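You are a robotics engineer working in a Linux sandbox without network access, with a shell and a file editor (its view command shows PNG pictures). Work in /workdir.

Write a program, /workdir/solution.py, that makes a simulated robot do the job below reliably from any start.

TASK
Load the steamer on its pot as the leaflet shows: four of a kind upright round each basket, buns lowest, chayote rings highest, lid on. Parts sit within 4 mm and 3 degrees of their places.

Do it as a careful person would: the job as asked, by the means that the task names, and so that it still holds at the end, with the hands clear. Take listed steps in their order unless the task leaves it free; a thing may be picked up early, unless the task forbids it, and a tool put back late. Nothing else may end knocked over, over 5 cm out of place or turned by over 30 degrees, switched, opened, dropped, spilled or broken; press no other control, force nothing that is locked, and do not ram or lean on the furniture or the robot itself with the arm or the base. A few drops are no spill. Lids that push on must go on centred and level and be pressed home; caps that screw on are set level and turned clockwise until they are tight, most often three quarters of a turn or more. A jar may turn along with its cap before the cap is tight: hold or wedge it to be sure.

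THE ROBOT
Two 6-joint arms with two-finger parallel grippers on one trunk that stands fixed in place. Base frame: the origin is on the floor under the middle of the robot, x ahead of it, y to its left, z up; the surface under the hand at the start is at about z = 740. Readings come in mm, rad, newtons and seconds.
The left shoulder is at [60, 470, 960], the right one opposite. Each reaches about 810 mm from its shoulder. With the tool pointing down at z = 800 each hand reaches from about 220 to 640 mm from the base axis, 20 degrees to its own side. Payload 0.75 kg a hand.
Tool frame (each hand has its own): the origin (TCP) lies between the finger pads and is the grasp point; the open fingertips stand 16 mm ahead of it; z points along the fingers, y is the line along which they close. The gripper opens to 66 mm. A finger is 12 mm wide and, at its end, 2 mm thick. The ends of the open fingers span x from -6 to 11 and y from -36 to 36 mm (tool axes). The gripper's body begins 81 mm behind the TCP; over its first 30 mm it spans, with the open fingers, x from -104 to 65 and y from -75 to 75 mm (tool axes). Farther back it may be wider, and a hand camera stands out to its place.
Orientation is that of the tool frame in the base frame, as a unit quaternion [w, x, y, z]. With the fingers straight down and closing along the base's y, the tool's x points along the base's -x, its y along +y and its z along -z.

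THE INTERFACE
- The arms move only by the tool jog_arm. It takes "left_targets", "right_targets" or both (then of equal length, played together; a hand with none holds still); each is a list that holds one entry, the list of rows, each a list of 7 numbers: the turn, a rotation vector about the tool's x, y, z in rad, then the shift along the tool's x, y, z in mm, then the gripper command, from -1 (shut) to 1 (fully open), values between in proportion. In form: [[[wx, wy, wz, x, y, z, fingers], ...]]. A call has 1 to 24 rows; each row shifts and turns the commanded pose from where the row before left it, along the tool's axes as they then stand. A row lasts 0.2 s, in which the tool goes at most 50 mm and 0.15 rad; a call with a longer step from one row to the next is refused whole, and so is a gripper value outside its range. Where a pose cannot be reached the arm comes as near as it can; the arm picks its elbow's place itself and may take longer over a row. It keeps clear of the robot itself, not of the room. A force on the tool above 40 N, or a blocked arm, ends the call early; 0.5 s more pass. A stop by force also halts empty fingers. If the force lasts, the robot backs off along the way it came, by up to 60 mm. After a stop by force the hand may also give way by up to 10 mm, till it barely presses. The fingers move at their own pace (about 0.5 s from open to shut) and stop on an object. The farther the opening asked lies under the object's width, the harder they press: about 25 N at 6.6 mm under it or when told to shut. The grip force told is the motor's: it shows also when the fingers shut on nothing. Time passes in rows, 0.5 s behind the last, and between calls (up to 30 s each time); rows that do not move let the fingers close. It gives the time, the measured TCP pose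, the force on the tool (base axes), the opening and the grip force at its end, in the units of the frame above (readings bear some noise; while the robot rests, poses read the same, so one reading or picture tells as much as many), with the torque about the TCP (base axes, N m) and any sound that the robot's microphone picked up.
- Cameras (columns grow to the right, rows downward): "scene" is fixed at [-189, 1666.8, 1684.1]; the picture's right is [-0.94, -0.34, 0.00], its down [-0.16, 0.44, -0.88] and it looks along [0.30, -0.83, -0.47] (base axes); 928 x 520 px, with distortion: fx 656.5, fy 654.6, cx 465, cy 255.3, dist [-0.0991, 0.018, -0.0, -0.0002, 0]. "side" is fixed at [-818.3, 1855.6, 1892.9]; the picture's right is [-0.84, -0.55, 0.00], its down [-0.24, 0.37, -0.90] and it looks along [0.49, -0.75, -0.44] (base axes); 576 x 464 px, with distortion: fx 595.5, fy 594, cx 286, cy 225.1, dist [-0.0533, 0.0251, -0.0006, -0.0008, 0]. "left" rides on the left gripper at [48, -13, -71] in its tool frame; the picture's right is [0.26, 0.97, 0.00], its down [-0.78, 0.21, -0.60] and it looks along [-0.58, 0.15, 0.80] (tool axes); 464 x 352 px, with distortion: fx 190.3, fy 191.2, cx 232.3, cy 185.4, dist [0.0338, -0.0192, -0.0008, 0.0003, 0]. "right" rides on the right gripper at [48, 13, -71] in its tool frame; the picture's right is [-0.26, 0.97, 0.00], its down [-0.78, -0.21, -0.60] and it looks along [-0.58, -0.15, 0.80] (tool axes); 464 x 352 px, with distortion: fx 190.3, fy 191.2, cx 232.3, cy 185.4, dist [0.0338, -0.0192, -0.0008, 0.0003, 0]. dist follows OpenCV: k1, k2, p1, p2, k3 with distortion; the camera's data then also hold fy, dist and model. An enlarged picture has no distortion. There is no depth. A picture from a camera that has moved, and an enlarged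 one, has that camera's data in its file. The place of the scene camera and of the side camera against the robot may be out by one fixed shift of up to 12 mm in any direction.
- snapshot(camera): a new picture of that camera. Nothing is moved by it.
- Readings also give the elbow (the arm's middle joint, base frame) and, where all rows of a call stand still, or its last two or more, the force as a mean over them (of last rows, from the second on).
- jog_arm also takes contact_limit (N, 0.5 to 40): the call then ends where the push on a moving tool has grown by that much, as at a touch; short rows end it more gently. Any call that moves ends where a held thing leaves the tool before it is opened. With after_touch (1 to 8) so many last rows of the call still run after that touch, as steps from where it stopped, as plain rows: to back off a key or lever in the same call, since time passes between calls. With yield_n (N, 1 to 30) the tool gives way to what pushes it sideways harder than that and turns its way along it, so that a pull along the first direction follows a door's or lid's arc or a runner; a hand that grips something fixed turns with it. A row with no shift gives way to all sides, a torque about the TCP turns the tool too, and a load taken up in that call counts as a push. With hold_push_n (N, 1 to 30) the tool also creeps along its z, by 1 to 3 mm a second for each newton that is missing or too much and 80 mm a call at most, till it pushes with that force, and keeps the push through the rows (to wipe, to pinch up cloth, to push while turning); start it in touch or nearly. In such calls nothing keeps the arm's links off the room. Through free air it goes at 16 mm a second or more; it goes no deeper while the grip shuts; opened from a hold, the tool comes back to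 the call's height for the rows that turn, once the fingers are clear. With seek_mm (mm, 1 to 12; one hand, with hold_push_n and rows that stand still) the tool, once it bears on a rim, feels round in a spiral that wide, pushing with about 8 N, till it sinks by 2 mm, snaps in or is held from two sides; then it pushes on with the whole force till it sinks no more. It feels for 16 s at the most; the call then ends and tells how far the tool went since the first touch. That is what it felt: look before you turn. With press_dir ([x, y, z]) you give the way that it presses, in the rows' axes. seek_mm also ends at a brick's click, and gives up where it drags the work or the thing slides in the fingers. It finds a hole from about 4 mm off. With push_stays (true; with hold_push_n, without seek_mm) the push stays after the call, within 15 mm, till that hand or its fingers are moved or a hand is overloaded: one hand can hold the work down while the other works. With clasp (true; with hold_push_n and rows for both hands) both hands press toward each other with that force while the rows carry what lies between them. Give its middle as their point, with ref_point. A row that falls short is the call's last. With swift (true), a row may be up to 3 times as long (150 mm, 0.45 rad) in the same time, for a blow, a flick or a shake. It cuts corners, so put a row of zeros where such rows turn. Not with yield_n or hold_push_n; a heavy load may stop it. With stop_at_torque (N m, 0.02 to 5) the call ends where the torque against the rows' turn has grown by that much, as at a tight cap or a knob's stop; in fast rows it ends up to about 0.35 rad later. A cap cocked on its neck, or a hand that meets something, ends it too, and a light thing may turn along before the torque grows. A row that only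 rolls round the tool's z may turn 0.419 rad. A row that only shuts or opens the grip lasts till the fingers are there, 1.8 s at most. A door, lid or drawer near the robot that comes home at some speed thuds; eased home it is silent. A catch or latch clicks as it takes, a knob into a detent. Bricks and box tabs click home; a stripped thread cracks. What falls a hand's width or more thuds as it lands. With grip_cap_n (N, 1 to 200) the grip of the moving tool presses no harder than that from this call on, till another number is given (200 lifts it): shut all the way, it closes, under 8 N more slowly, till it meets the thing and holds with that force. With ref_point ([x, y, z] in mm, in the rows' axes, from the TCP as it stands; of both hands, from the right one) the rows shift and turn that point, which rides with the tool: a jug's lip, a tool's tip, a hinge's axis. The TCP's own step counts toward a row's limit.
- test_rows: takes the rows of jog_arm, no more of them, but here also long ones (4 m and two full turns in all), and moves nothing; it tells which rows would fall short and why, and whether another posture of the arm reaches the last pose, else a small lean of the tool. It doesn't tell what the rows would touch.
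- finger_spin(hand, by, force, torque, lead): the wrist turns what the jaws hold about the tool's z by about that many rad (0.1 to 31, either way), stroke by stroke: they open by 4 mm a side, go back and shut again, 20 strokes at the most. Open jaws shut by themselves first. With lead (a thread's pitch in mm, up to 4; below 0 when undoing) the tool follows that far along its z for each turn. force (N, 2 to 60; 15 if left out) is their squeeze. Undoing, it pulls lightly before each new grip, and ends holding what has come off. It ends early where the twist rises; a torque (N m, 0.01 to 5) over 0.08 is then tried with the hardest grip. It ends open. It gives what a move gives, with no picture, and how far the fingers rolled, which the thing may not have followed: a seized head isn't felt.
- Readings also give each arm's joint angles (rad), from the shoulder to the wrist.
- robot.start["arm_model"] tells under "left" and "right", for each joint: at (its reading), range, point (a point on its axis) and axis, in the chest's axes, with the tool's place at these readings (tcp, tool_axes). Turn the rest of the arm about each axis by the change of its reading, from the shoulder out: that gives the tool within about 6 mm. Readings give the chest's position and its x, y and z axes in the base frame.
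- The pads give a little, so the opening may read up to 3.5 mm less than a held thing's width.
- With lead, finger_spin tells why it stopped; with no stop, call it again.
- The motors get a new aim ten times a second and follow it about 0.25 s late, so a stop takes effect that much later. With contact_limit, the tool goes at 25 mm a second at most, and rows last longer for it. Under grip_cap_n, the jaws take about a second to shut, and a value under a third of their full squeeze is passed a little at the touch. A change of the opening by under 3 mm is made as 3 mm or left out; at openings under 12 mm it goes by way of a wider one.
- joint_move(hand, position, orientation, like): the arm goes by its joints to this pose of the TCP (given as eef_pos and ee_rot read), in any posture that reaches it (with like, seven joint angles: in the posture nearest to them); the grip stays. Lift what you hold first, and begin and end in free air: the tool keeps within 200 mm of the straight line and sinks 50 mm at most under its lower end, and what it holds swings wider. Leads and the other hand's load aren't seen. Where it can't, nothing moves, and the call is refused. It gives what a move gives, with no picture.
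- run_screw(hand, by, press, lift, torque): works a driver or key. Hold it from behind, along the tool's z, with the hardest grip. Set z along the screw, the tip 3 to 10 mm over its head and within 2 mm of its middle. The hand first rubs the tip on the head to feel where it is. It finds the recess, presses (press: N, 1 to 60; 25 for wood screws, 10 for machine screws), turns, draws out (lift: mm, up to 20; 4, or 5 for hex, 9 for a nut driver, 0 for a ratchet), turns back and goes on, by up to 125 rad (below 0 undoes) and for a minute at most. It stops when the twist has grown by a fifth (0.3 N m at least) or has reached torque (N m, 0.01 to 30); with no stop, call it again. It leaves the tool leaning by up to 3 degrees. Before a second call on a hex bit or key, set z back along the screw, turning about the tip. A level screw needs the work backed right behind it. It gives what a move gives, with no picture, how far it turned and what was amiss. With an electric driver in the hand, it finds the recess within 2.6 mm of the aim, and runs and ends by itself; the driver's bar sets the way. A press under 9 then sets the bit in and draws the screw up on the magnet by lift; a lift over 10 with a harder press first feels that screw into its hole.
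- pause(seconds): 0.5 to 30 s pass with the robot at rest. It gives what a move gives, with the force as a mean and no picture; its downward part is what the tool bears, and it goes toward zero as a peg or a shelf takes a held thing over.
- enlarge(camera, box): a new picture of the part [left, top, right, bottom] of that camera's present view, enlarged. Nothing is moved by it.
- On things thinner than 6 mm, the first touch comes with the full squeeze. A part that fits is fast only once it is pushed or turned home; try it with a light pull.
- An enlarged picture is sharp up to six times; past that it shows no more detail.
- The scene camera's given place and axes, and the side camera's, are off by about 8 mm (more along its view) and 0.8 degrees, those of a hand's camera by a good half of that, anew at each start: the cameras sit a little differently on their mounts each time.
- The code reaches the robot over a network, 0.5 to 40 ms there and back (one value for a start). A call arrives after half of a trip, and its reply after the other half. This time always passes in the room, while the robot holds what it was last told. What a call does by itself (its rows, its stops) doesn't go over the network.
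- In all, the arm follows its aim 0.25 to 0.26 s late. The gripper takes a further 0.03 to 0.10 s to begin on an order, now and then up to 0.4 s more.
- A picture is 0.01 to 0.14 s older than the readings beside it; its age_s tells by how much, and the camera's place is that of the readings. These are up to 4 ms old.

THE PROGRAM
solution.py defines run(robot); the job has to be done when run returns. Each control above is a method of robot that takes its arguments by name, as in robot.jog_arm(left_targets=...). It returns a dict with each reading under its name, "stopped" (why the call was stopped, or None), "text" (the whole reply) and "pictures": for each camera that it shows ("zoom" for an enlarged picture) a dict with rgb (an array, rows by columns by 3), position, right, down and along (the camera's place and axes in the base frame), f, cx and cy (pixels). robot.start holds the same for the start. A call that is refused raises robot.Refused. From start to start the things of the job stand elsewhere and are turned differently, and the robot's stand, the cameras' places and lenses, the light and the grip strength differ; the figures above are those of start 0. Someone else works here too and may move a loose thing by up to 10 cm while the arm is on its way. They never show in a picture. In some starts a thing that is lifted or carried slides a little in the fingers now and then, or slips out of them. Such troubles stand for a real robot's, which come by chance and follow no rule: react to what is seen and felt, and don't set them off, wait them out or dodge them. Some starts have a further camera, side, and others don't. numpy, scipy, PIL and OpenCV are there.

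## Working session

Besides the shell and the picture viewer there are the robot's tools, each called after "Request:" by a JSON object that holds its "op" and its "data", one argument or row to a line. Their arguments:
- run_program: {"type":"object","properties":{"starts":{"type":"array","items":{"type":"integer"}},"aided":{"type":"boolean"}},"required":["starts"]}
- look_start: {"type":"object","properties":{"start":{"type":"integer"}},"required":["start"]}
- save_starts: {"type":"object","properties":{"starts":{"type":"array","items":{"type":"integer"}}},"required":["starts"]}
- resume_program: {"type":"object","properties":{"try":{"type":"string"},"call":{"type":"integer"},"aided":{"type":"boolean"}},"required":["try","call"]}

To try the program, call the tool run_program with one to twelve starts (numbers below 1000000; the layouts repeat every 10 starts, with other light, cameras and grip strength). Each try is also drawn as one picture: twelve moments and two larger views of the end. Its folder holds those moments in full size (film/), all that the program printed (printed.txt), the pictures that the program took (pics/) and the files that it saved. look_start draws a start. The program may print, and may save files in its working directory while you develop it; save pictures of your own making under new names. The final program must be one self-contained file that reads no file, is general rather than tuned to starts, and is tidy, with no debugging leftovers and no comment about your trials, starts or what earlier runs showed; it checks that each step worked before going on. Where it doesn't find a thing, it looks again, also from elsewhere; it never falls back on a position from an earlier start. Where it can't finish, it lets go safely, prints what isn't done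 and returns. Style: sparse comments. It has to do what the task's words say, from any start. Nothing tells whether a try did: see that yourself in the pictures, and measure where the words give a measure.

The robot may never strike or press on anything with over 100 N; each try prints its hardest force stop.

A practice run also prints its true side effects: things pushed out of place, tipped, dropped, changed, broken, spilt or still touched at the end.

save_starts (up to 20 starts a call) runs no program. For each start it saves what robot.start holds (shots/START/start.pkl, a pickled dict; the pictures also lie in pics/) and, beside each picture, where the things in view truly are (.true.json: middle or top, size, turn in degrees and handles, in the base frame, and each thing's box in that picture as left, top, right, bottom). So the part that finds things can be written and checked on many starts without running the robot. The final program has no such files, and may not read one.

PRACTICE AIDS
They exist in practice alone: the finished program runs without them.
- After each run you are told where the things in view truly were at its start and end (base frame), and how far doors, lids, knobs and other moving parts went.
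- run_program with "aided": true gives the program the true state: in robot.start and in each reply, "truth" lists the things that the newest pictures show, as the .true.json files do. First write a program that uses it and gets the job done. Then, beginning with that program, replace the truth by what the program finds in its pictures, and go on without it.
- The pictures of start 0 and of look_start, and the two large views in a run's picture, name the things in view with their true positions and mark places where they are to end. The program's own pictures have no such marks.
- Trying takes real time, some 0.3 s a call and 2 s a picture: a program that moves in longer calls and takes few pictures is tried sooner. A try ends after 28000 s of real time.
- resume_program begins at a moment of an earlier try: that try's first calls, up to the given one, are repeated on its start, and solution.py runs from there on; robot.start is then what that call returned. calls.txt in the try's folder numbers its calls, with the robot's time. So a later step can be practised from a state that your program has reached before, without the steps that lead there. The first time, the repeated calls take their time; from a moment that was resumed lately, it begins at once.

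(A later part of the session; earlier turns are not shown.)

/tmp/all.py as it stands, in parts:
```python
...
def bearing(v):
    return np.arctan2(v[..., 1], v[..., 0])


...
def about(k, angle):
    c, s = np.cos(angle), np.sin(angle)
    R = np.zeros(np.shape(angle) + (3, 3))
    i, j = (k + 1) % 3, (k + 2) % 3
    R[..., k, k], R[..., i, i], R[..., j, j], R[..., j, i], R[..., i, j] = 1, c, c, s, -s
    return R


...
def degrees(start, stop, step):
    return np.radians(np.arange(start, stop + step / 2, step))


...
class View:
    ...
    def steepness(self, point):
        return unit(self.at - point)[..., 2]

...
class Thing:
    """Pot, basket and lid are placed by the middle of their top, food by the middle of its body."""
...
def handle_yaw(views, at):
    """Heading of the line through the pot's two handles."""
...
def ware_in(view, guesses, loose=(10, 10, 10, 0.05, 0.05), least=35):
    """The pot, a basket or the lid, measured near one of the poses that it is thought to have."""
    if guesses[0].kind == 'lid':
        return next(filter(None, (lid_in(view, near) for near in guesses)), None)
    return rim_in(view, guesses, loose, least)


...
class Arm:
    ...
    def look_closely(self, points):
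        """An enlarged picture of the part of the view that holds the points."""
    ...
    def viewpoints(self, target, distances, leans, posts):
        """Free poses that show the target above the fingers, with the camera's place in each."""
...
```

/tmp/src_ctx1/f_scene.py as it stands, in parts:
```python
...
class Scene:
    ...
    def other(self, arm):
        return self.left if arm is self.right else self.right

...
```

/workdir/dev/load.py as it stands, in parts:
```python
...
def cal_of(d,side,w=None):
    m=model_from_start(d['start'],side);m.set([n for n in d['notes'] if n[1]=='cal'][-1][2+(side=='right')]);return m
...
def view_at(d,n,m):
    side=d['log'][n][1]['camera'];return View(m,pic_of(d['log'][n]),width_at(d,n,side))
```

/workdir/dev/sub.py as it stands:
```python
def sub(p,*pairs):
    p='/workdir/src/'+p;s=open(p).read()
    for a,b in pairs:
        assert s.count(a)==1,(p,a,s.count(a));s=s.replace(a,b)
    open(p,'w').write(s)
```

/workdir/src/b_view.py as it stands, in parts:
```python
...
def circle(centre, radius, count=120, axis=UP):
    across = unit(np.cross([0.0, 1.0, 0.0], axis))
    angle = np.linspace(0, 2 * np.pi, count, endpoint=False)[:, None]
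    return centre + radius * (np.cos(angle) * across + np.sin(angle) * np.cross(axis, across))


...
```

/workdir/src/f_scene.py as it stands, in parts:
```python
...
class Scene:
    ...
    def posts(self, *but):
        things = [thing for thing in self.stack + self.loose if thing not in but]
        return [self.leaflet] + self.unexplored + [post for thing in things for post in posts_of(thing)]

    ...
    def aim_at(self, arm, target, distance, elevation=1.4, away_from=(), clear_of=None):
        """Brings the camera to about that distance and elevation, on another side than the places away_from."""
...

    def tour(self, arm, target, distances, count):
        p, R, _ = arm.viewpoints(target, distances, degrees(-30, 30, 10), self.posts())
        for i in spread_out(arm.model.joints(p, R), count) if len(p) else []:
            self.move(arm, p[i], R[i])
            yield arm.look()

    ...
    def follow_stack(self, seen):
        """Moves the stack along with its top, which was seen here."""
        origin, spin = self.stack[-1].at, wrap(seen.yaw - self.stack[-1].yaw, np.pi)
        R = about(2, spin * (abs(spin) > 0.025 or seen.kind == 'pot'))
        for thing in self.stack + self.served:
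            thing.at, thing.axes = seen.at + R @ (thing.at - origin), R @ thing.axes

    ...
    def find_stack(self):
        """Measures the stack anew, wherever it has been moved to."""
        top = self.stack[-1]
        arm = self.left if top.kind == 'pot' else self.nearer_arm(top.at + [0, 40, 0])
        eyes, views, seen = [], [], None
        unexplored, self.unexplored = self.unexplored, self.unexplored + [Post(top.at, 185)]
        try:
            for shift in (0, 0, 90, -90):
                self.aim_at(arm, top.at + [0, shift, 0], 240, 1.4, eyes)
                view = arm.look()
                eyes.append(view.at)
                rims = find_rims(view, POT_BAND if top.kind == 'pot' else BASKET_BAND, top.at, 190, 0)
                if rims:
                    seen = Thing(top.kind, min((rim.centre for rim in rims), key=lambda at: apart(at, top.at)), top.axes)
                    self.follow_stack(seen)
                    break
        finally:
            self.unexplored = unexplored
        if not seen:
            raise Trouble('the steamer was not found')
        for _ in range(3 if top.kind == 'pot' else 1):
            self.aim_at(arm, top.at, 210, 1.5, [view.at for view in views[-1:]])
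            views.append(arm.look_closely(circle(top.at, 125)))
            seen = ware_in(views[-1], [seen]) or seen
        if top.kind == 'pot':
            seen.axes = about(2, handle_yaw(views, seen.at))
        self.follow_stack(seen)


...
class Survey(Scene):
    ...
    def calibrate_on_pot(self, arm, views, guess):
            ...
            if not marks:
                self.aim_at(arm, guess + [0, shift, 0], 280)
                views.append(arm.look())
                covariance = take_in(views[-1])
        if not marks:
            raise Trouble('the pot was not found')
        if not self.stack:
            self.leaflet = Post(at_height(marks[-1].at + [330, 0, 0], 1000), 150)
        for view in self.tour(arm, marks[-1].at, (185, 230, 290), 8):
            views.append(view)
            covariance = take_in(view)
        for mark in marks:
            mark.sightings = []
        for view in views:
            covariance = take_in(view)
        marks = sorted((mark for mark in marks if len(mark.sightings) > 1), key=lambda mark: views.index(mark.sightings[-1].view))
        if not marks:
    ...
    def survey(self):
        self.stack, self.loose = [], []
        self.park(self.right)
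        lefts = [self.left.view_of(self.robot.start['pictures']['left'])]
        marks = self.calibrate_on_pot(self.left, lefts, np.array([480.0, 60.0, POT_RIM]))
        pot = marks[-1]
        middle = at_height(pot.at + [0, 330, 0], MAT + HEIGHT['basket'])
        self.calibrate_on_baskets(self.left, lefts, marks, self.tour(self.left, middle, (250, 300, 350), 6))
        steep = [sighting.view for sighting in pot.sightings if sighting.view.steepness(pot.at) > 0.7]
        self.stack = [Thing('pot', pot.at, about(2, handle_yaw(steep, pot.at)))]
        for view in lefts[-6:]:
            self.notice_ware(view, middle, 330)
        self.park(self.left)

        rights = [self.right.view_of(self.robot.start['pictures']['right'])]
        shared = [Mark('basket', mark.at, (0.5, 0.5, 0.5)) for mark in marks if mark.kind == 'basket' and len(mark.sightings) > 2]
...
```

```bash
cd /workdir; python3 - <<'E'
exec(open('/workdir/dev/ev.py').read().split("if __name__=='__main__':\n  for run")[0])
for run in ('026_start146','026_start166','024_start136','023_start126'):
    d=spy(run);M=cal_of(d,'left');w=[n for n in d['notes'] if n[1]=='watch'][0];at=w[4]['at'];w0=[n for n in d['notes'] if n[1]=='world'][0]
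    out=[]
    for n in range(1,100):
        if d['log'][n][0] in('snapshot','enlarge') and d['log'][n][1]['camera']=='left':
            c=at if n>78 else w0[2][0]['at'];v=view_at(d,n,M)
            s=ware_in(v,[Thing('pot',c,np.eye(3))])
            if s and v.steepness(c)>.6: out.append('%d%s:%.1f(%.2f,%d,q6 %.1f)'%(n,d['log'][n][0][0],np.degrees(handle_yaw([v],s.at)),v.steepness(c),np.degrees(bearing(v.at-c)),v.q[5]))
    print(run,*out)
E
```

```text
026_start146 4s:89.9(0.78,132,q6 0.0) 6s:90.1(0.70,120,q6 0.5) 8s:90.6(0.69,149,q6 -0.5) 10s:90.4(0.69,178,q6 -1.0) 12s:89.1(0.97,94,q6 -2.2) 14s:90.1(0.96,122,q6 -2.8) 17s:89.0(0.71,90,q6 1.1) 19s:89.6(0.96,149,q6 2.7) 83s:86.1(0.98,99,q6 -2.5) 86e:86.8(0.98,101,q6 -2.5) 88e:86.9(0.98,100,q6 -2.5) 90e:86.8(0.99,100,q6 -2.5)
026_start166 4s:89.7(0.78,131,q6 0.0) 6s:88.9(0.70,91,q6 1.1) 8s:89.7(0.99,129,q6 2.8) 10s:90.0(0.95,141,q6 2.7) 13s:90.7(0.70,147,q6 -0.5) 15s:90.2(0.71,175,q6 -1.1) 17s:87.8(0.94,116,q6 -2.7) 19s:89.3(0.95,90,q6 -2.2) 82s:87.2(0.98,99,q6 -2.5) 84e:87.2(0.99,98,q6 -2.5) 86e:87.2(0.99,99,q6 -2.5) 88e:87.2(0.99,99,q6 -2.5)
024_start136 4s:90.8(0.82,131,q6 0.0) 6s:90.1(0.70,117,q6 0.5) 8s:90.5(0.70,145,q6 -0.5) 10s:90.2(0.71,172,q6 -1.1) 12s:89.1(0.95,88,q6 -2.1) 14s:89.0(0.95,111,q6 -2.7) 17s:89.2(0.68,89,q6 1.1) 19s:89.7(0.96,135,q6 2.7) 82s:86.2(0.98,102,q6 -2.5) 85e:86.2(0.99,100,q6 -2.5) 87e:86.1(0.99,100,q6 -2.5) 89e:86.2(0.99,101,q6 -2.5)
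023_start126 4s:90.6(0.81,131,q6 0.0) 6s:88.7(0.69,100,q6 0.7) 8s:90.2(0.70,115,q6 0.5) 10s:90.3(0.70,146,q6 -0.5) 13s:88.7(0.97,112,q6 -2.8) 15s:88.1(0.96,84,q6 -2.2) 17s:89.7(0.71,176,q6 -1.0) 20s:89.5(0.98,143,q6 2.7) 84s:86.1(0.98,98,q6 -2.5) 87e:86.1(0.99,100,q6 -2.5) 89e:85.9(0.99,100,q6 -2.5) 91e:86.1(0.98,100,q6 -2.5)
```

```bash
cd /workdir; cat > /tmp/e1.py <<'E'
exec(open('/workdir/dev/sub.py').read())
sub('f_scene.py',('''        for _ in range(3 if top.kind == 'pot' else 1):
            self.aim_at(arm, top.at, 210, 1.5, [view.at for view in views[-1:]])
            views.append(arm.look_closely(circle(top.at, 125)))
            seen = ware_in(views[-1], [seen]) or seen
        if top.kind == 'pot':
            seen.axes = about(2, handle_yaw(views, seen.at))
        self.follow_stack(seen)
''','''        self.aim_at(arm, top.at, 210, 1.5)
        view = arm.look_closely(circle(top.at, 125))
        seen = ware_in(view, [seen]) or seen
        if top.kind == 'pot':
            views = [view] + [other for other in self.tour(arm, seen.at, 230, 8) if other.steepness(seen.at) > 0.65]
            seen.axes = about(2, handle_yaw(views, seen.at))
        self.follow_stack(seen)
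'''),("eyes, views, seen = [], [], None","eyes, seen = [], None"),('''    def tour(self, arm, target, distances, count):
        p, R, _ = arm.viewpoints(target, distances, degrees(-30, 30, 10), self.posts())
''','''    def tour(self, arm, target, distance, count):
        """Views of a target in widely differing postures."""
        p, R, _ = arm.viewpoints(target, distance + np.array([-47, 0, 55]), degrees(-30, 30, 10), self.posts())
'''),("(185, 230, 290), 8)","230, 8)"),("(250, 300, 350), 6)","300, 6)"))
E
python3 /tmp/e1.py; cat src/b_view.py | sed -n 1,167p; cat src/d_calib.py
```

```text
# ---------------------------------------------------------------- pictures

def sample(image, pixels):
    shape = pixels.shape[:-1]
    u = np.nan_to_num(pixels).clip(-9e3, 9e3).astype(np.float32).reshape(shape[0], -1, 2)
    values = cv2.remap(image, u[..., 0], u[..., 1], cv2.INTER_LINEAR, borderMode=cv2.BORDER_CONSTANT)
    return values.reshape(shape + image.shape[2:])


def blur(image, sigma):
    return cv2.GaussianBlur(image.astype(np.float32), (0, 0), sigma)


def blur_within(image, mask, sigma):
    return blur(image * mask, sigma) / (blur(mask, sigma) + 1e-6)


def disc(inner, outer, step):
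    radius = np.hypot(*np.mgrid[-outer:outer + step / 2:step, -outer:outer + step / 2:step])
    kernel = (radius >= inner) & (radius <= outer)
    return kernel.astype(np.float32) / kernel.sum()


def square(half, step):
    return np.stack(np.meshgrid(*[np.arange(-half, half + step / 2, step)] * 2, indexing='ij'), -1)


def circle(centre, radius, count=120, axis=UP):
    across = unit(np.cross([0.0, 1.0, 0.0], axis))
    angle = np.linspace(0, 2 * np.pi, count, endpoint=False)[:, None]
    return centre + radius * (np.cos(angle) * across + np.sin(angle) * np.cross(axis, across))


class View:
    """An undistorted picture of a hand camera, placed by the arm's model."""

    def __init__(self, model, picture, width):
        self.model, self.width = model, width
        self.q = model.joints_of_picture(picture)
        self.focal = np.array([picture['f'], picture.get('fy', picture['f'])])
        self.middle = np.array([picture['cx'], picture['cy']])
        self.zoom = picture['f'] / model.lens[0]
        K = np.array([[self.focal[0], 0, self.middle[0]], [0, self.focal[1], self.middle[1]], [0, 0, 1]])
        self.size = picture['rgb'].shape[1::-1]
        maps = cv2.initUndistortRectifyMap(K, np.array(picture.get('dist', np.zeros(5))), None, K, self.size, cv2.CV_32FC1)
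        self.rgb = cv2.remap(picture['rgb'], *maps, cv2.INTER_CUBIC, borderMode=cv2.BORDER_REPLICATE) * model.white
        self.inside = (maps[0] > 1) & (maps[0] < self.size[0] - 2) & (maps[1] > 1) & (maps[1] < self.size[1] - 2)
        red, green, blue = cv2.split(np.log(blur(self.rgb, 0.7) + 4))
        self.redness, self.yellowness, self.light = red - green, green - blue, np.log(self.rgb.max(2) + 10)
        self.place()

    def place(self, margin=2.0):
        self.at, self.axes = self.model.camera(self.q)
        self.tcp, self.tool = self.model.pose(self.q)
        self.free = self.inside.astype(np.float32)
        s = np.array([-margin, 20, 40, 55, 72])
        for side in (-1, 1):
            points = [np.c_[x, side * y, 16 - s] for x in (9.3 + 0.316 * s + margin, -0.3 - 0.42 * s - margin)
                      for y in (self.width / 2 - margin + 0 * s, self.width / 2 + 2 + margin + np.minimum(0.47 * s, 29))]
            self.hide(self.tcp + np.concatenate(points) @ self.tool.T)

    def hide(self, points):
        """Takes the hull of some points out of the usable part of the picture."""
        cv2.fillConvexPoly(self.free, cv2.convexHull(self.project(points).clip(-3e3, 3e3).round().astype(np.int32)), 0)

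    def project(self, points):
        local = (points - self.at) @ self.axes
        return local[..., :2] / np.maximum(local[..., 2:], 1.0) * self.focal + self.middle

    def local_rays(self, pixels):
        flat = (np.asarray(pixels) - self.middle) / self.focal
        return np.concatenate([flat, np.ones_like(flat[..., :1])], -1)

    def rays(self, pixels):
        return self.local_rays(pixels) @ self.axes.T

    def on_plane(self, pixels, z):
        rays = self.rays(pixels)
        return self.at + rays * ((z - self.at[2]) / np.minimum(rays[..., 2], -1e-3))[..., None]

    def sees(self, points):
        return sample(self.free, self.project(points)) > 0.99

    def steepness(self, point):
        return unit(self.at - point)[..., 2]

    def plan_view(self, centre, half, step):
        """The level square round a point: its points, their pixels and where they are in sight."""
        points = centre + square(half, step) @ np.eye(2, 3)
        pixels = self.project(points)
        return points, pixels, (sample(self.free, pixels) > 0.99) & (self.steepness(points) > 0.42)

    def bamboo(self):
        return (self.redness > 0) & (self.redness < 0.4) & (self.yellowness > 0.13 + 0.8 * self.redness)

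    def wood(self):
        return (self.redness > 0.07) & (self.yellowness > 0.06) & ~self.bamboo()

    def balance_white(self):
        """Takes the camera's colour cast from the fingers, which are grey."""
        self.place(-1.5)
        colours = self.rgb[self.inside & (self.free == 0) & (self.light > 3.5) & (self.light < 4.8)] + 4
        self.model.white = np.median(colours[:, 1:2] / colours, 0).astype(np.float32)


# ---------------------------------------------------------------- rims

@dataclass
class Sighting:
    """Rays from a camera to a circle, or to a point if the radius is zero."""
    view: View
    centre: np.ndarray
    axis: np.ndarray
    radius: float
    rays: np.ndarray
    weights: np.ndarray
    share: float


def rim_edges(view, centre, axis, band, reach):
    """Rays to the middle of a rim's top face, sought within reach pixels of where it should be."""
    points = [circle(centre, radius, axis=axis) for radius in band]
    outer, inner = (view.project(p) for p in points)
    along = np.roll(outer, -1, 0) - np.roll(outer, 1, 0)
    normals = unit(along[:, ::-1] * [1, -1] + 1e-9)
    normals *= np.sign(((outer - inner) * normals).sum(1))[:, None] * view.zoom
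    seen = view.sees(points[0]) & view.sees(points[1])
    if seen.sum() < 12:
        return None
    outer, inner, normals, points = outer[seen], inner[seen], normals[seen], [p[seen] for p in points]
    steps = np.arange(-reach - 2, reach + 2.01, 0.25)
    slopes = [4 * gaussian_filter1d(sample(view.rgb, edge[:, None] + steps[:, None] * normals[:, None]), 2.5, axis=1, order=1)
              for edge in (outer, inner)]
    strengths = [norm(slope) / 1.7 for slope in slopes]
    # A lit inner wall can be as bright as the rim; the outer edge then counts alone where it is an outline.
    alone = 0.15 * (band == BASKET_BAND) * (((points[0] - centre) * (view.at - points[0])).sum(1) < 0)
    if band == BASKET_BAND:
        strengths[1] = np.maximum(slopes[1][..., :2].mean(2), 0)
    both = strengths[0] * np.maximum(strengths[1], alone[:, None] * strengths[0]) * (np.abs(steps) <= reach)
    near = np.abs(np.arange(len(steps)) - both.argmax(1)[:, None]) <= 6
    rows, shifts, heights = np.arange(len(outer)), [], []
    for strength in strengths:
        k = np.where(near, strength, -1).argmax(1).clip(1, len(steps) - 2)
        a, b, c = strength[rows, k - 1], strength[rows, k], strength[rows, k + 1]
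        shifts.append(steps[k] + 0.125 * np.clip((a - c) / (a - 2 * b + c - 1e-9), -4, 4))
        heights.append(b)
    bleed = np.average(shifts[0] - shifts[1], weights=np.min(heights, 0).clip(0.01, 6) ** 2) / 2
    shift = np.where(heights[1] < np.minimum(alone * heights[0], 3), shifts[0] - bleed, np.mean(shifts, 0))
    heights[1] = np.maximum(heights[1], alone * heights[0])
    middle = view.project((points[0] + points[1]) / 2) + shift[:, None] * normals
    per_mm = ((outer - inner) * normals).sum(1) / (band[0] - band[1]) / view.zoom ** 2
    contrast = np.sqrt(heights[0] * heights[1])
    good = (contrast > 2.5) & (np.min(heights, 0) > 0.8)
    return view.local_rays(middle[good]), (np.minimum(per_mm, 2.0) * np.minimum(contrast / 8, 1))[good], seen.sum()


def rim_misses(at, rays, centre, axis, radius):
    reach = (centre - at) @ axis / (rays @ axis)
    return norm(at + rays * reach[:, None] - centre) - radius


def tilted(x):
    return np.array([x[0], x[1], np.sqrt(1 - min(x[0] ** 2 + x[1] ** 2, 0.9))])




# ---------------------------------------------------------------- calibration

@dataclass(eq=False)
class Mark:
    """A thing that stands still and is seen in several views."""
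    kind: str
    at: np.ndarray
    loose: tuple
    sightings: list = field(default_factory=list)


def enter_sighting(marks, kind, sighting, loose, gate):
    known = [mark for mark in marks if mark.kind == kind and norm(mark.at - sighting.centre) < gate]
    if not known:
        marks.append(Mark(kind, sighting.centre, loose))
    min(known or marks[-1:], key=lambda mark: norm(mark.at - sighting.centre)).sightings.append(sighting)


def finger_edges(views):
    """Finds the fingertips' outline, which alone stays sharp in the mean of several views."""
    view = views[0]
    corners = (FINGER_OUTLINE + [0, view.width / 2, 0]) * np.array([[[1, -1, 1]], [[1, 1, 1]]])
    sides = np.repeat(np.diff(corners, axis=1), 4, 1)
    points = np.repeat(corners[:, :3], 4, 1) + np.tile([0.2, 0.4, 0.6, 0.8], 3)[:, None] * sides
    ways = unit(sides) * np.array([-1, 1])[:, None, None]
    pixels, further = (view.project(view.tcp + p @ view.tool.T) for p in (points, points + ways))
    slopes = np.dstack(np.gradient(blur(np.mean([v.rgb.mean(2) for v in views], 0), 0.7))[::-1])
    shifts, steps = np.stack(grid(*[np.arange(-12, 12.1, 0.5)] * 2), -1), np.arange(-3, 3.01, 0.1)
    found = []
    for edge, normals in zip(pixels, unit(further - pixels)[..., ::-1] * [-1, 1]):
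        rises = (sample(slopes, edge + shifts[:, None]) * normals).sum(-1)
        edge = edge + shifts[np.sqrt(rises.clip(0)).sum(1).argmax()]
        rises = (sample(slopes, edge[:, None] + steps[:, None] * normals[:, None]) * normals[:, None]).sum(-1)
        rises = (rises - rises.max(1, keepdims=True) / 2).clip(0) + 1e-9
        found.append(edge + ((rises * steps).sum(1) / rises.sum(1))[:, None] * normals)
    return points, ways, unit(view.local_rays(np.array(found)))


def adjust(model, marks, fingers=None):
    """Fits the arm's errors and the marks' places to all sightings; gives the errors' covariance."""
    marks = [mark for mark in marks if mark.sightings]
    pairs = [(i, sighting) for i, mark in enumerate(marks) for sighting in mark.sightings]
    q = np.array([sighting.view.q for _, sighting in pairs])
    torques = gravity_torques(q)
    thinned = [slice(None, None, max(len(sighting.rays) // 30, 1)) for _, sighting in pairs]
    rays = np.concatenate([s.rays[part] for (_, s), part in zip(pairs, thinned)])
    weights = np.concatenate([s.weights[part] for (_, s), part in zip(pairs, thinned)])
    which = np.concatenate([np.full(len(s.rays[part]), k) for k, ((_, s), part) in enumerate(zip(pairs, thinned))])
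    owner = np.array([i for i, _ in pairs])[which]
    radius = np.array([s.radius for _, s in pairs])[which]
    rim, count = radius > 0, len(model.SPREAD)
    places, loose = np.array([mark.at for mark in marks]), np.array([mark.loose for mark in marks], float)

    def misses(x):
        model.set(x[:count])
        at, axes = model.camera(q, torques)
        ways, offsets = apply(axes[which], rays), (places + x[count:].reshape(-1, 3) * loose)[owner] - at[which]
        flat = ways[rim] * (offsets[rim, 2] / ways[rim, 2])[:, None] - offsets[rim]
        parts = [(norm(flat) - radius[rim]) * weights[rim] / 0.5,
                 (np.cross(unit(ways[~rim]), offsets[~rim]) * weights[~rim, None]).ravel()]
        if fingers:
            planes = unit(np.cross(fingers[0] - model.camera_at, fingers[1]))
            parts.append((fingers[2] @ model.camera_axes.T * planes).sum(-1).ravel() * 500)
        return np.concatenate(parts)

    x = np.r_[model.errors, np.zeros(places.size)]
    for scale in (30.0, 8.0, 3.0, 1.5, 1.5):
        miss = misses(x)
        slopes = np.stack([(misses(x + step) - miss) / 1e-3 for step in 1e-3 * np.eye(len(x))], 1)
        trust = 1 / (1 + (miss / scale) ** 2)
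        normal = slopes.T @ (slopes * trust[:, None]) + np.eye(len(x))
        x = x - np.linalg.solve(normal, slopes.T @ (trust * miss) + x)
    miss = misses(x)
    for mark, place, move in zip(marks, places, x[count:].reshape(-1, 3) * loose):
        mark.at = place + move
    return np.linalg.inv(normal)[:count, :count]


def uncertainty(model, covariance, q):
    """Standard errors of the camera's aim and of the TCP's height in a posture."""
    errors, slopes = model.errors, []
    p, R = model.pose(q)
    for step in 1e-3 * np.eye(len(errors)):
        model.set(errors + step)
        moved, turned = model.pose(q)
        slopes.append(np.r_[turn_vector(turned @ R.T)[:2], (moved - p)[2]] / 1e-3)
    model.set(errors)
    variances = np.diag(np.array(slopes).T @ covariance @ np.array(slopes))
    return np.sqrt(variances[:2].sum()), np.sqrt(variances[2])
```

```bash
cd /workdir; cat src/c_b_food.py; cat src/?_*.py | grep -v "self.log(" | awk 'length>120' | wc -l;  cat src/?_*.py | grep -v "self.log(" | awk 'length>130' | wc -l
```

```text
# ---------------------------------------------------------------- food

@dataclass
class Food:
    """Measures of one kind; profile holds (radius, height) pairs, and heights count from its middle.

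    The pads hold it at the height grip, or lower by deeper where there is room.
    """
    profile: np.ndarray
    width: float
    grip: float
    deeper: float
    rough: float
    topples: float
    lies: float
    dot: float = 0.0

    @property
    def foot(self):
        return -self.profile[0, 1]

    def extent(self, rise):
        """How far the body reaches along directions with this part along its axis."""
        return (np.sqrt(1 - rise.clip(-1, 1)[..., None] ** 2) * self.profile[:, 0] + rise[..., None] * self.profile[:, 1]).max(-1)


FOODS = {
    'bun': Food(np.array([[9, -14.8], [14.3, -12.4], [16.8, -8.9], [17.3, -4], [16.7, 1], [14.5, 5.9], [4.5, 14.8]]),
                width=34.0, grip=-2.0, deeper=2.5, rough=1.6, topples=0.95, lies=2.3),
    'dumpling': Food(np.array([[11, -16], [14.2, -13], [15.8, 11], [4, 16]]),
                     width=30.0, grip=4.5, deeper=4.0, rough=2.3, topples=0.55, lies=1.57, dot=15.3),
    'chayote': Food(np.array([[15.3, -13.1], [16.9, -10.9], [17.1, 9.4], [2.5, 13.3]]),
                    width=33.0, grip=6.0, deeper=5.0, rough=1.9, topples=0.6, lies=1.57, dot=13.5),
}


def ramp(value, low, high):
    return np.clip((value - low) / (high - low), 0, 1)


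def colour_maps(view, kind, pixels):
    """A map that is high on this kind of food, and one that is high on the filling."""
    red, yellow, rgb = sample(view.redness, pixels), sample(view.yellowness, pixels), sample(view.rgb, pixels)
    if kind == 'bun':
        return 1.6 * np.log(rgb[..., 2] + 10) - ramp(np.abs(red) + yellow, 0.15, 0.45), 0 * red
    filling = ramp(red - yellow, 0.08, 0.18) * ramp(red, 0.08, 0.16)
    if kind == 'chayote':
        return ramp(-red, -0.04, 0.05) * ramp(yellow, 0.08, 0.2), filling
    return ramp(yellow - 1.8 * red, 0.12, 0.36) * ramp(red, -0.06, 0.0), filling


def spot_food(view, kinds, centre, half, front=0.0):
    """Rough places of the food in a level square, on a table that begins at x = front."""
    points, pixels, seen = view.plan_view(centre, half, 2.0)
    whole = cv2.filter2D(seen.astype(np.float32), -1, disc(0, 20, 2)) > 0.97
    whole &= points[..., 0] > front - 10
    seen &= view.on_plane(pixels, TABLE)[..., 0] > front + 4
    ring = np.round(circle(np.zeros(3), 16, 12)[:, :2]).astype(int)
    found = []
    for kind in kinds:
        body, filling = colour_maps(view, kind, pixels)
        inside = cv2.filter2D(body, -1, disc(0, 12 if kind == 'bun' else 18, 2))
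        around = np.sort([np.roll(np.where(seen, blur(body, 1.5), np.median(body[seen]) if seen.any() else 0), shift, (0, 1))
                          for shift in ring], 0)[-4]
        score = (inside - around) * whole
        if kind == 'bun':
            colour = cv2.filter2D(sample(np.abs(view.redness) + np.abs(view.yellowness), pixels), -1, disc(0, 10, 2))
            score *= 0.45 * (colour < 0.24)
        else:
            score += 0.6 * np.minimum(cv2.filter2D(filling, -1, disc(0, 18, 2)), score.clip(0))
        found += [(score[i, j], Thing(kind, points[i, j], np.eye(3))) for i, j in peaks(score, 0.25, 13)]
    found.sort(key=lambda pair: -pair[0])
    return [thing for k, (_, thing) in enumerate(found) if all(norm(thing.at - other.at) > 24 for _, other in found[:k])]


@dataclass
class Outline:
    """What one view shows of a piece of food: rays to its edge, filling and dot, and the axis of its pleats."""
    view: View
    middle: np.ndarray
    rays: np.ndarray
    tried: int
    filling: np.ndarray = None
    dot: np.ndarray = None
    pleats: np.ndarray = None


def all_directions(count):
    k = np.arange(count)
    z = 1 - 2 * k / (count - 1)
    return heading(2.39996 * k) * np.sqrt(1 - z * z)[:, None] + z[:, None] * UP


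def pleat_axis(shade, flat, usable):
    """The axis, in the picture's frame, of which the creases on a bun are meridians."""
    down, right = np.gradient(blur(shade, 1.3))
    (yy, xy), (_, xx) = np.gradient(down), np.gradient(right)
    bend = xx - yy + 2j * xy
    depth = (xx + yy + np.abs(bend)) / 2
    crease = (depth > 0.25) & (norm(flat) < 13.5) & usable
    weights, across = np.minimum(depth, np.abs(bend)).clip(0, 1.5)[crease], heading(np.angle(bend[crease]) / 2)
    normals = np.c_[flat[crease], np.sqrt(15 ** 2 - norm(flat[crease]) ** 2)] / 15
    across = unit(across - (across * normals).sum(1, keepdims=True) * normals)
    axes = all_directions(800)
    rise = axes @ normals.T
    score = ((np.exp(-(axes @ across.T) ** 2 / (1.03 - rise ** 2) / 0.06) - 0.17) * weights * ramp(rise, -0.1, 0.5)).sum(1)
    return axes[score.argmax()] if score.max() > 100 else None


def brightest(view):
    return max(np.percentile(view.rgb[..., 1], 99.7), 215)


def outline(view, kind, near, reach):
    step, half = 0.4, 28.0 + reach
    frame, grain = tipped(unit(view.at - near)), (near - view.at) @ view.axes[:, 2] / view.focal[0]
    offsets = np.arange(-half, half + step / 2, step)
    flat = np.stack(np.meshgrid(offsets, offsets), -1)
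    pixels = view.project(near + flat @ frame[:, :2].T)
    free, rgb = sample(view.free, pixels), sample(view.rgb, pixels)
    body, filling = colour_maps(view, kind, pixels)
    if kind != 'bun':
        body = np.maximum(body, cv2.dilate(filling, np.uint8(disc(0, step * round(1 + 5 * np.clip(grain, 0, 2)), step) > 0)))
        body = cv2.morphologyEx(body, cv2.MORPH_CLOSE, np.uint8(disc(0, 3.2, step) > 0))
    inside = cv2.filter2D(np.where(free > 0.99, body, body.mean()), -1, disc(0, 17, step))
    slopes = np.dstack(np.gradient(blur(body, 1.5))[::-1]) * (blur(free, 2) > 0.98)[..., None]
    slopes /= norm(slopes)[..., None] + 0.03
    band = disc(14.5, 20, step)
    outward = unit(np.dstack(np.mgrid[:len(band), :len(band)][::-1]) - (len(band) - 1) / 2 + 1e-6)
    inside = 0.3 * inside - 3 * sum(cv2.filter2D(slopes[..., k].astype(np.float32), -1, band * outward[..., k]) for k in (0, 1))
    middle = flat.reshape(-1, 2)[np.where(norm(flat) <= reach, inside - 2e-4 * norm(flat) ** 2, -np.inf).argmax()]
    if kind != 'bun':
        white = brightest(view)
        glare = ramp(rgb[..., 1] / white, 0.86, 0.95) * ramp(rgb[..., 1] - rgb[..., 0], -14, -4)
        body = np.max([body, glare, ramp(rgb.min(-1) / white, 0.78, 0.9)], 0)

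    def ray(spot):
        return unit(near + spot @ frame[:, :2].T - view.at)

    radii, ways = np.arange(8.0, 27.0, step / 2), heading(degrees(0, 354, 6))[:, :2]
    spokes = middle + ways[:, None] * radii[:, None]
    falls = -gaussian_filter1d(sample(blur(body, 0.8), (spokes + half) / step), 2, axis=1, order=1) * 5
    best = (falls.clip(0, 0.5) * (1 + 0.04 * radii) + 0.2 * falls).argmax(1)
    rows, open_view = np.arange(len(best)), sample(free, (spokes + half) / step) > 0.99
    in_sight = open_view[:, radii < 19].all(1)
    good = in_sight & open_view[rows, np.minimum(best + 4, len(radii) - 1)] & (falls[rows, best] > 0.15)
    bleed = (0.4 if kind == 'bun' else 0.8) * grain
    found = Outline(view, ray(middle), ray((spokes[rows, best] - bleed * ways)[good]), in_sight.sum())
    filling = filling * (norm(flat - middle) < 21) * (free > 0.99)
    area = filling.sum() * step ** 2
    if kind == 'bun':
        axis = pleat_axis(rgb[..., 2], flat - middle, free > 0.99)
        found.pleats = None if axis is None else frame @ axis
    elif area > 25:
        centre = np.tensordot(filling, flat) / filling.sum()
        found.filling = ray(centre)
        warmth = np.log((rgb[..., 0] + 10) / (rgb[..., 2] + 10))
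        ring = np.sort([np.roll(blur(warmth, 1.5), shift, (0, 1)) for shift in circle(np.zeros(3), 11, 8)[:, :2].round().astype(int)], 0)
        score = (blur(warmth, 3) - ring[-2]) * (norm(flat - centre) < 7)
        peak = flat.reshape(-1, 2)[score.argmax()]
        if area > 130 and score.max() > 0.08 and norm(peak - centre) < 6.3:
            weights = (score - score.max() / 2).clip(0) * (norm(flat - peak) < 4)
            found.dot = ray(np.tensordot(weights, flat) / weights.sum())
    return found


def fit_food(outlines, near, firm, sure):
    """The pose that best explains the outlines, and the share of their edge that it fits.

    The rows of firm weigh the shift from the piece near, and sure the turn away from its axis (None keeps the axis).
    """
    kind, axis = near.kind, near.axes[:, 2]
    food, fans, eyes, spots = FOODS[kind], [], [], []
    for seen in outlines:
        outward = unit(seen.rays * (seen.rays @ seen.middle)[:, None] - seen.middle)
        swing = degrees(-48, 48, 8)[:, None]
        fans.append(outward[:, None] * np.cos(swing) + np.cross(seen.rays, outward)[:, None] * np.sin(swing))
        eyes.append(np.tile(seen.view.at, (len(seen.rays), 1)))
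        for ray, height, weight in ((seen.filling, food.dot - 4.5, 0.7), (seen.dot, food.dot, 3.0)):
            if ray is not None:
                spots += [(normal, normal @ seen.view.at, height, weight) for normal in tipped(ray)[:, :2].T]
    fans = np.concatenate(fans)
    if len(fans) < 12:
        return None, 0.0
    levels = (fans * np.concatenate(eyes)[:, None]).sum(-1)
    fixed = [(row / norm(row), row @ near.at / norm(row), 0, norm(row)) for row in firm]
    normals, offsets, heights, weights = (np.array(column) for column in zip(*spots, *fixed))
    soft = np.arange(len(weights)) < len(spots)
    axes, centre = np.vstack([axis, all_directions(160)]) if sure else axis[None], near.at
    for spread in (0.15, 0.05, 0.017, 0.0) if sure else (0.0,):
        reaches = levels - food.extent(np.einsum('ai,rki->ark', axes, fans))
        goals = offsets - heights * (axes @ normals.T)
        centres = np.tile(centre, (len(axes), 1))
        for scale in (4, 2, 1, 1):
            gaps = reaches - np.einsum('ai,rki->ark', centres, fans)
            rows = np.concatenate([fans[np.arange(len(fans)), gaps.argmax(-1)], np.tile(normals, (len(axes), 1, 1))], 1)
            misses = np.c_[gaps.max(-1), goals - centres @ normals.T]
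            scales = np.r_[np.full(len(fans), scale), np.where(soft, 3 * scale / weights, 1e3)]
            trust = np.r_[np.ones(len(fans)), weights ** 2] / (1 + (misses / scales) ** 2)
            weighted = np.swapaxes(rows * trust[..., None], 1, 2)
            centres = centres + np.linalg.solve(weighted @ rows, weighted @ misses[..., None])[..., 0]
        costs = (np.r_[np.ones(len(fans)), weights ** 2] * scales ** 2 * np.log1p((misses / scales) ** 2)).sum(1)
        costs += (sure or 0) * np.minimum(1 - axes @ axis, 0.1)
        for seen in outlines:
            facing = -axes @ seen.middle
            if seen.pleats is not None:
                costs += 200 * np.minimum(1 - axes @ seen.pleats, 0.3)
            elif seen.filling is not None:
                costs += 40 * ramp(-facing, 0.2, 0.5)
            else:
                costs += (15 if kind == 'bun' else 40) * ramp(facing, 0.1, 0.5)
        best = costs.argmin()
        centre, top = centres[best], axes[best]
        axes = unit(top + spread * np.stack(grid(*[np.arange(-2, 3)] * 2), -1) @ tipped(top)[:, :2].T)
    share = (np.abs(misses[best, :len(fans)]) < food.rough).sum() / sum(seen.tried for seen in outlines)
    return Thing(kind, centre, tipped(top)), share


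def food_in(views, near, reach, firm=np.diag([0.02, 0.02, 0.8]), sure=30, least=0.62, slack=0.15):
    """A piece of food, measured within reach of where it is thought to be; a turn under slack is put down to noise."""
    outlines = [outline(view, near.kind, near.at, reach) for view in views]
    piece, share = fit_food(outlines, near, firm, sure)
    if share > least:
        return fit_food(outlines, near, firm, None)[0] if piece.axes[:, 2] @ near.axes[:, 2] > np.cos(slack) else piece


def colours_of(view, piece, radius):
    """The colours in a disc round a piece's middle."""
    flat = square(radius, 1.0).reshape(-1, 2)
    pixels = view.project(piece.at + flat[norm(flat) < radius] @ tipped(unit(view.at - piece.at))[:, :2].T)
    return sample(blur(view.rgb, 0.7), pixels)[sample(view.free, pixels) > 0.99]


def burnt_out(view, piece):
    """Whether overexposure hides the pleats or the filling."""
    green = colours_of(view, piece, 13)[:, 1]
    return (green > 0.96 * brightest(view)).sum() > (0.85 if piece.kind == 'bun' else 0.45) * len(green)


def kind_of(view, piece):
    """What a measured piece is, by its colour; overexposure is taken for white."""
    red, yellow = -np.diff(np.log(np.minimum(colours_of(view, piece, 16), 255 * view.model.white.min()) + 4)).T
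    if ((red < -0.075) & (yellow > 0.3)).mean() > 0.015:
        return 'chayote'
    vivid = (red > np.maximum(yellow + 0.05, 0.06)) | (yellow - 1.8 * red > 0.17)
    return 'dumpling' if vivid.mean() + (red + yellow > 0.3).mean() > 0.32 else 'bun'
46
9
```

```bash
cd /workdir; cp -r src /tmp/src_026b; cat > /tmp/e1.py <<'E'
exec(open('/workdir/dev/sub.py').read())
sub('f_scene.py',('''    def tour(self, arm, target, distance, count):
''','''    def tour(self, arm, target, distances, count):
'''),("distance + np.array([-47, 0, 55])","distances"),("marks[-1].at, 230, 8)","marks[-1].at, (185, 230, 290), 8)"),("middle, 300, 6)","middle, (250, 300, 350), 6)"),
('''            views = [view] + [other for other in self.tour(arm, seen.at, 230, 8) if other.steepness(seen.at) > 0.65]
            seen.axes = about(2, handle_yaw(views, seen.at))
''','''            further = [other for other in self.tour(arm, seen.at, (185, 230, 290), 8) if other.steepness(seen.at) > 0.65]
            seen.axes = about(2, handle_yaw([view] + further, seen.at))
'''))
E
python3 /tmp/e1.py; grep -n "Sighting(\|uncertainty(" src/*.py; grep -n "" src/?_*.py | grep -v "self.log(" | awk -F: '{l=$0; sub(/^[^:]*:[^:]*:/,"",l); if (length(l)>120) print}' | cut -c5-
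```

```text
src/b_view.py:187:        sightings.append(Sighting(view, x[:3], tilted(x[3:]), np.mean(band), rays[good], weights[good], good.sum() / tried))
src/d_calib.py:81:def uncertainty(model, covariance, q):
src/f_scene.py:232:            unsure = min(2 * uncertainty(arm.model, covariance, view.q)[0], 0.08)
b_view.py:47:        maps = cv2.initUndistortRectifyMap(K, np.array(picture.get('dist', np.zeros(5))), None, K, self.size, cv2.CV_32FC1)
b_view.py:61:                      for y in (self.width / 2 - margin + 0 * s, self.width / 2 + 2 + margin + np.minimum(0.47 * s, 29))]
b_view.py:134:    slopes = [4 * gaussian_filter1d(sample(view.rgb, edge[:, None] + steps[:, None] * normals[:, None]), 2.5, axis=1, order=1)
b_view.py:187:        sightings.append(Sighting(view, x[:3], tilted(x[3:]), np.mean(band), rays[good], weights[good], good.sum() / tried))
c_a_ware.py:24:            return np.concatenate([circle(self.at + z * axis, r, 8, axis) for r, z in FOODS[self.kind].profile[[0, 2, -2, -1]]])
c_a_ware.py:61:    bars = [(x, side * 22, 0, 1) for x in (84, 88, 92, 96) for side in (-1, 1)] + [(102.5, y, 1, 0) for y in (-12, -4, 4, 12)]
c_a_ware.py:96:        spots = (view.at - origin + rays * ((origin - view.at) @ turned[:, 2] / (rays @ turned[:, 2]))[:, None]) @ turned[:, :2]
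c_a_ware.py:129:    rings = [centres[..., None, :] + circle(np.zeros(3), radius, 60, axis) for radius in (band[0] + 2, np.mean(band), band[1] - 2)]
c_a_ware.py:174:    guesses = [points[i, j] for i, j in peaks(cover[0] - 0.7 * cover[1], 0.45, 35) if view.steepness(points[i, j]) > 0.6]
c_b_food.py:26:        return (np.sqrt(1 - rise.clip(-1, 1)[..., None] ** 2) * self.profile[:, 0] + rise[..., None] * self.profile[:, 1]).max(-1)
c_b_food.py:65:        around = np.sort([np.roll(np.where(seen, blur(body, 1.5), np.median(body[seen]) if seen.any() else 0), shift, (0, 1))
c_b_food.py:75:    return [thing for k, (_, thing) in enumerate(found) if all(norm(thing.at - other.at) > 24 for _, other in found[:k])]
c_b_food.py:108:    score = ((np.exp(-(axes @ across.T) ** 2 / (1.03 - rise ** 2) / 0.06) - 0.17) * weights * ramp(rise, -0.1, 0.5)).sum(1)
c_b_food.py:125:        body = np.maximum(body, cv2.dilate(filling, np.uint8(disc(0, step * round(1 + 5 * np.clip(grain, 0, 2)), step) > 0)))
c_b_food.py:132:    inside = 0.3 * inside - 3 * sum(cv2.filter2D(slopes[..., k].astype(np.float32), -1, band * outward[..., k]) for k in (0, 1))
c_b_food.py:160:        ring = np.sort([np.roll(blur(warmth, 1.5), shift, (0, 1)) for shift in circle(np.zeros(3), 11, 8)[:, :2].round().astype(int)], 0)
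e_arm.py:220:            if level and max(norm(miss[:2]), abs(spins[0])) < across * slack or attempt == tries or stuck > 2 or touching:
e_arm.py:229:            step += 0.5 * np.where(step > 0, np.maximum(high - lead, 0), np.minimum(low - lead, 0)) * (np.abs(step) > 1e-3)
e_arm.py:272:                           for rise, back in sorted(itertools.product((0, 40, 80, 130, 190, 260), (0, 70, 160)), key=sum)]
e_arm.py:273:        routes += [[ends[0], raised(ends[0], heights[0], back), *(raised(end, heights.max() + rise, back) for end in ends),
f_scene.py:79:        p, R, eye = arm.viewpoints(target, distance * np.array([1, 1.15, 1.35, 1.6, 2]), degrees(-40, 60, 5), self.posts())
f_scene.py:84:        cost = (0.25 * arm.effort(p, R) + 3 * np.log(norm(eye - target) / distance) + 3 * np.abs(np.arcsin(ways[:, 2]) - elevation)
f_scene.py:91:            cost += 10 * ramp(-gap_between(arm.body(p, R), clear_of), -75, -45) + 10 * hidden_share(circle(target, 72, 12), eye, clear_of)
f_scene.py:120:        due = [piece for piece in self.loose if piece.kind in FOODS and piece is not but and apart(piece.at, centre) < half
f_scene.py:125:            if doubts < 2 and self.in_the_open(view, guess.at) and all(apart(guess.at, other.at) > 28 for other in seen):
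f_scene.py:127:                if piece and all(apart(piece.at, other.at) > (28 if other.kind in FOODS else 85) for other in seen + self.ware()):
f_scene.py:172:                return min(known, key=lambda thing: apart(thing.at, self.stack[0].at - [200, 0, 0]) - 999 * (kind not in FOODS and thing.tilt > 0.1))
f_scene.py:206:                    seen = Thing(top.kind, min((rim.centre for rim in rims), key=lambda at: apart(at, top.at)), top.axes)
f_scene.py:217:            further = [other for other in self.tour(arm, seen.at, (185, 230, 290), 8) if other.steepness(seen.at) > 0.65]
f_scene.py:256:        marks = sorted((mark for mark in marks if len(mark.sightings) > 1), key=lambda mark: views.index(mark.sightings[-1].view))
f_scene.py:319:        shared = [Mark('basket', mark.at, (0.5, 0.5, 0.5)) for mark in marks if mark.kind == 'basket' and len(mark.sightings) > 2]
g_ware.py:14:        room = np.min([clearance(carried(p, R, fingers), near, ground - 2), clearance(carried(p, R, housing), near + own, MAT) - 5,
g_ware.py:17:        rating[good] = np.interp(room, [-20, 0.5, 5, 20], [-80, 0.5, 5.25, 6]) - strain - 1.2 * np.arccos(-R[:, 2, 2].clip(-1, 1))
g_ware.py:149:        setting = np.array([ease(arm, *grips.hand(place, axes), opening, posts, [Post(place, 76)], 35) for axes in options])
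g_ware.py:274:        if abs(off[2]) > 2.5 or thing.tilt > 0.03 or abs(spin) > 0.03 or apart(thing.at, self.stack[0].at) > 2.8 + 0.15 * self.setbacks:
g_ware.py:292:        ratings = [joint_rating(*(ease(arm, *grips.hand(at, pot.axes), 30, posts, [Post(at, 78)], 45) for at in (pot.at, goal)))
h_food.py:60:        return [Post(top, *BASKET_BAND, top[2] - BASKET_DEPTH)] + [posts_of(piece)[0] for piece in pieces if piece is not but]
h_food.py:78:        rating = ease(arm, p, np.broadcast_to(HAND_AXES, p.shape + (3,)), opening_for(piece), posts, [], 50, piece.at[2] - FOODS[piece.kind].foot)
h_food.py:88:        return np.array([[self.ways_to_set(arm, piece, self.basket_posts(pieces, piece)).rating.max() for piece in pieces]
h_food.py:116:        """Free places, beginning with those to which a piece is easily brought, and from there to the slot of that index."""
h_food.py:118:        onward = fetch if index is None else np.array([self.ways_to_slot(arm, piece, index).rating for arm in self.arms])
h_food.py:175:                rating = joint_rating(taking.rating[:, None], setting.rating) - 12 * slant - 25 * ramp(slant, topples - 0.3, topples + 0.05)
h_food.py:195:            rating, goal = max(((self.best_turn(goal, UP, upright).rating, goal) for goal in lying), key=lambda pair: pair[0])
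h_food.py:261:        """Looks into the top basket and notes what lies there; a piece that has fallen or gone calls for a second look."""
h_food.py:286:        free = [i for i in range(4) if all(apart(other.at, slots[i]) > 33 for other in self.served if other is not piece)]
h_food.py:295:                taking, setting = self.ways_to_take(arm, piece, depth).best_by_lean(), self.ways_to_slot(arm, piece, index, depth)
i_job.py:54:            self.loose.append(Thing(thing.kind, at_height(thing.at, self.place_for(thing.kind)[2]), about(2, thing.yaw)))
```

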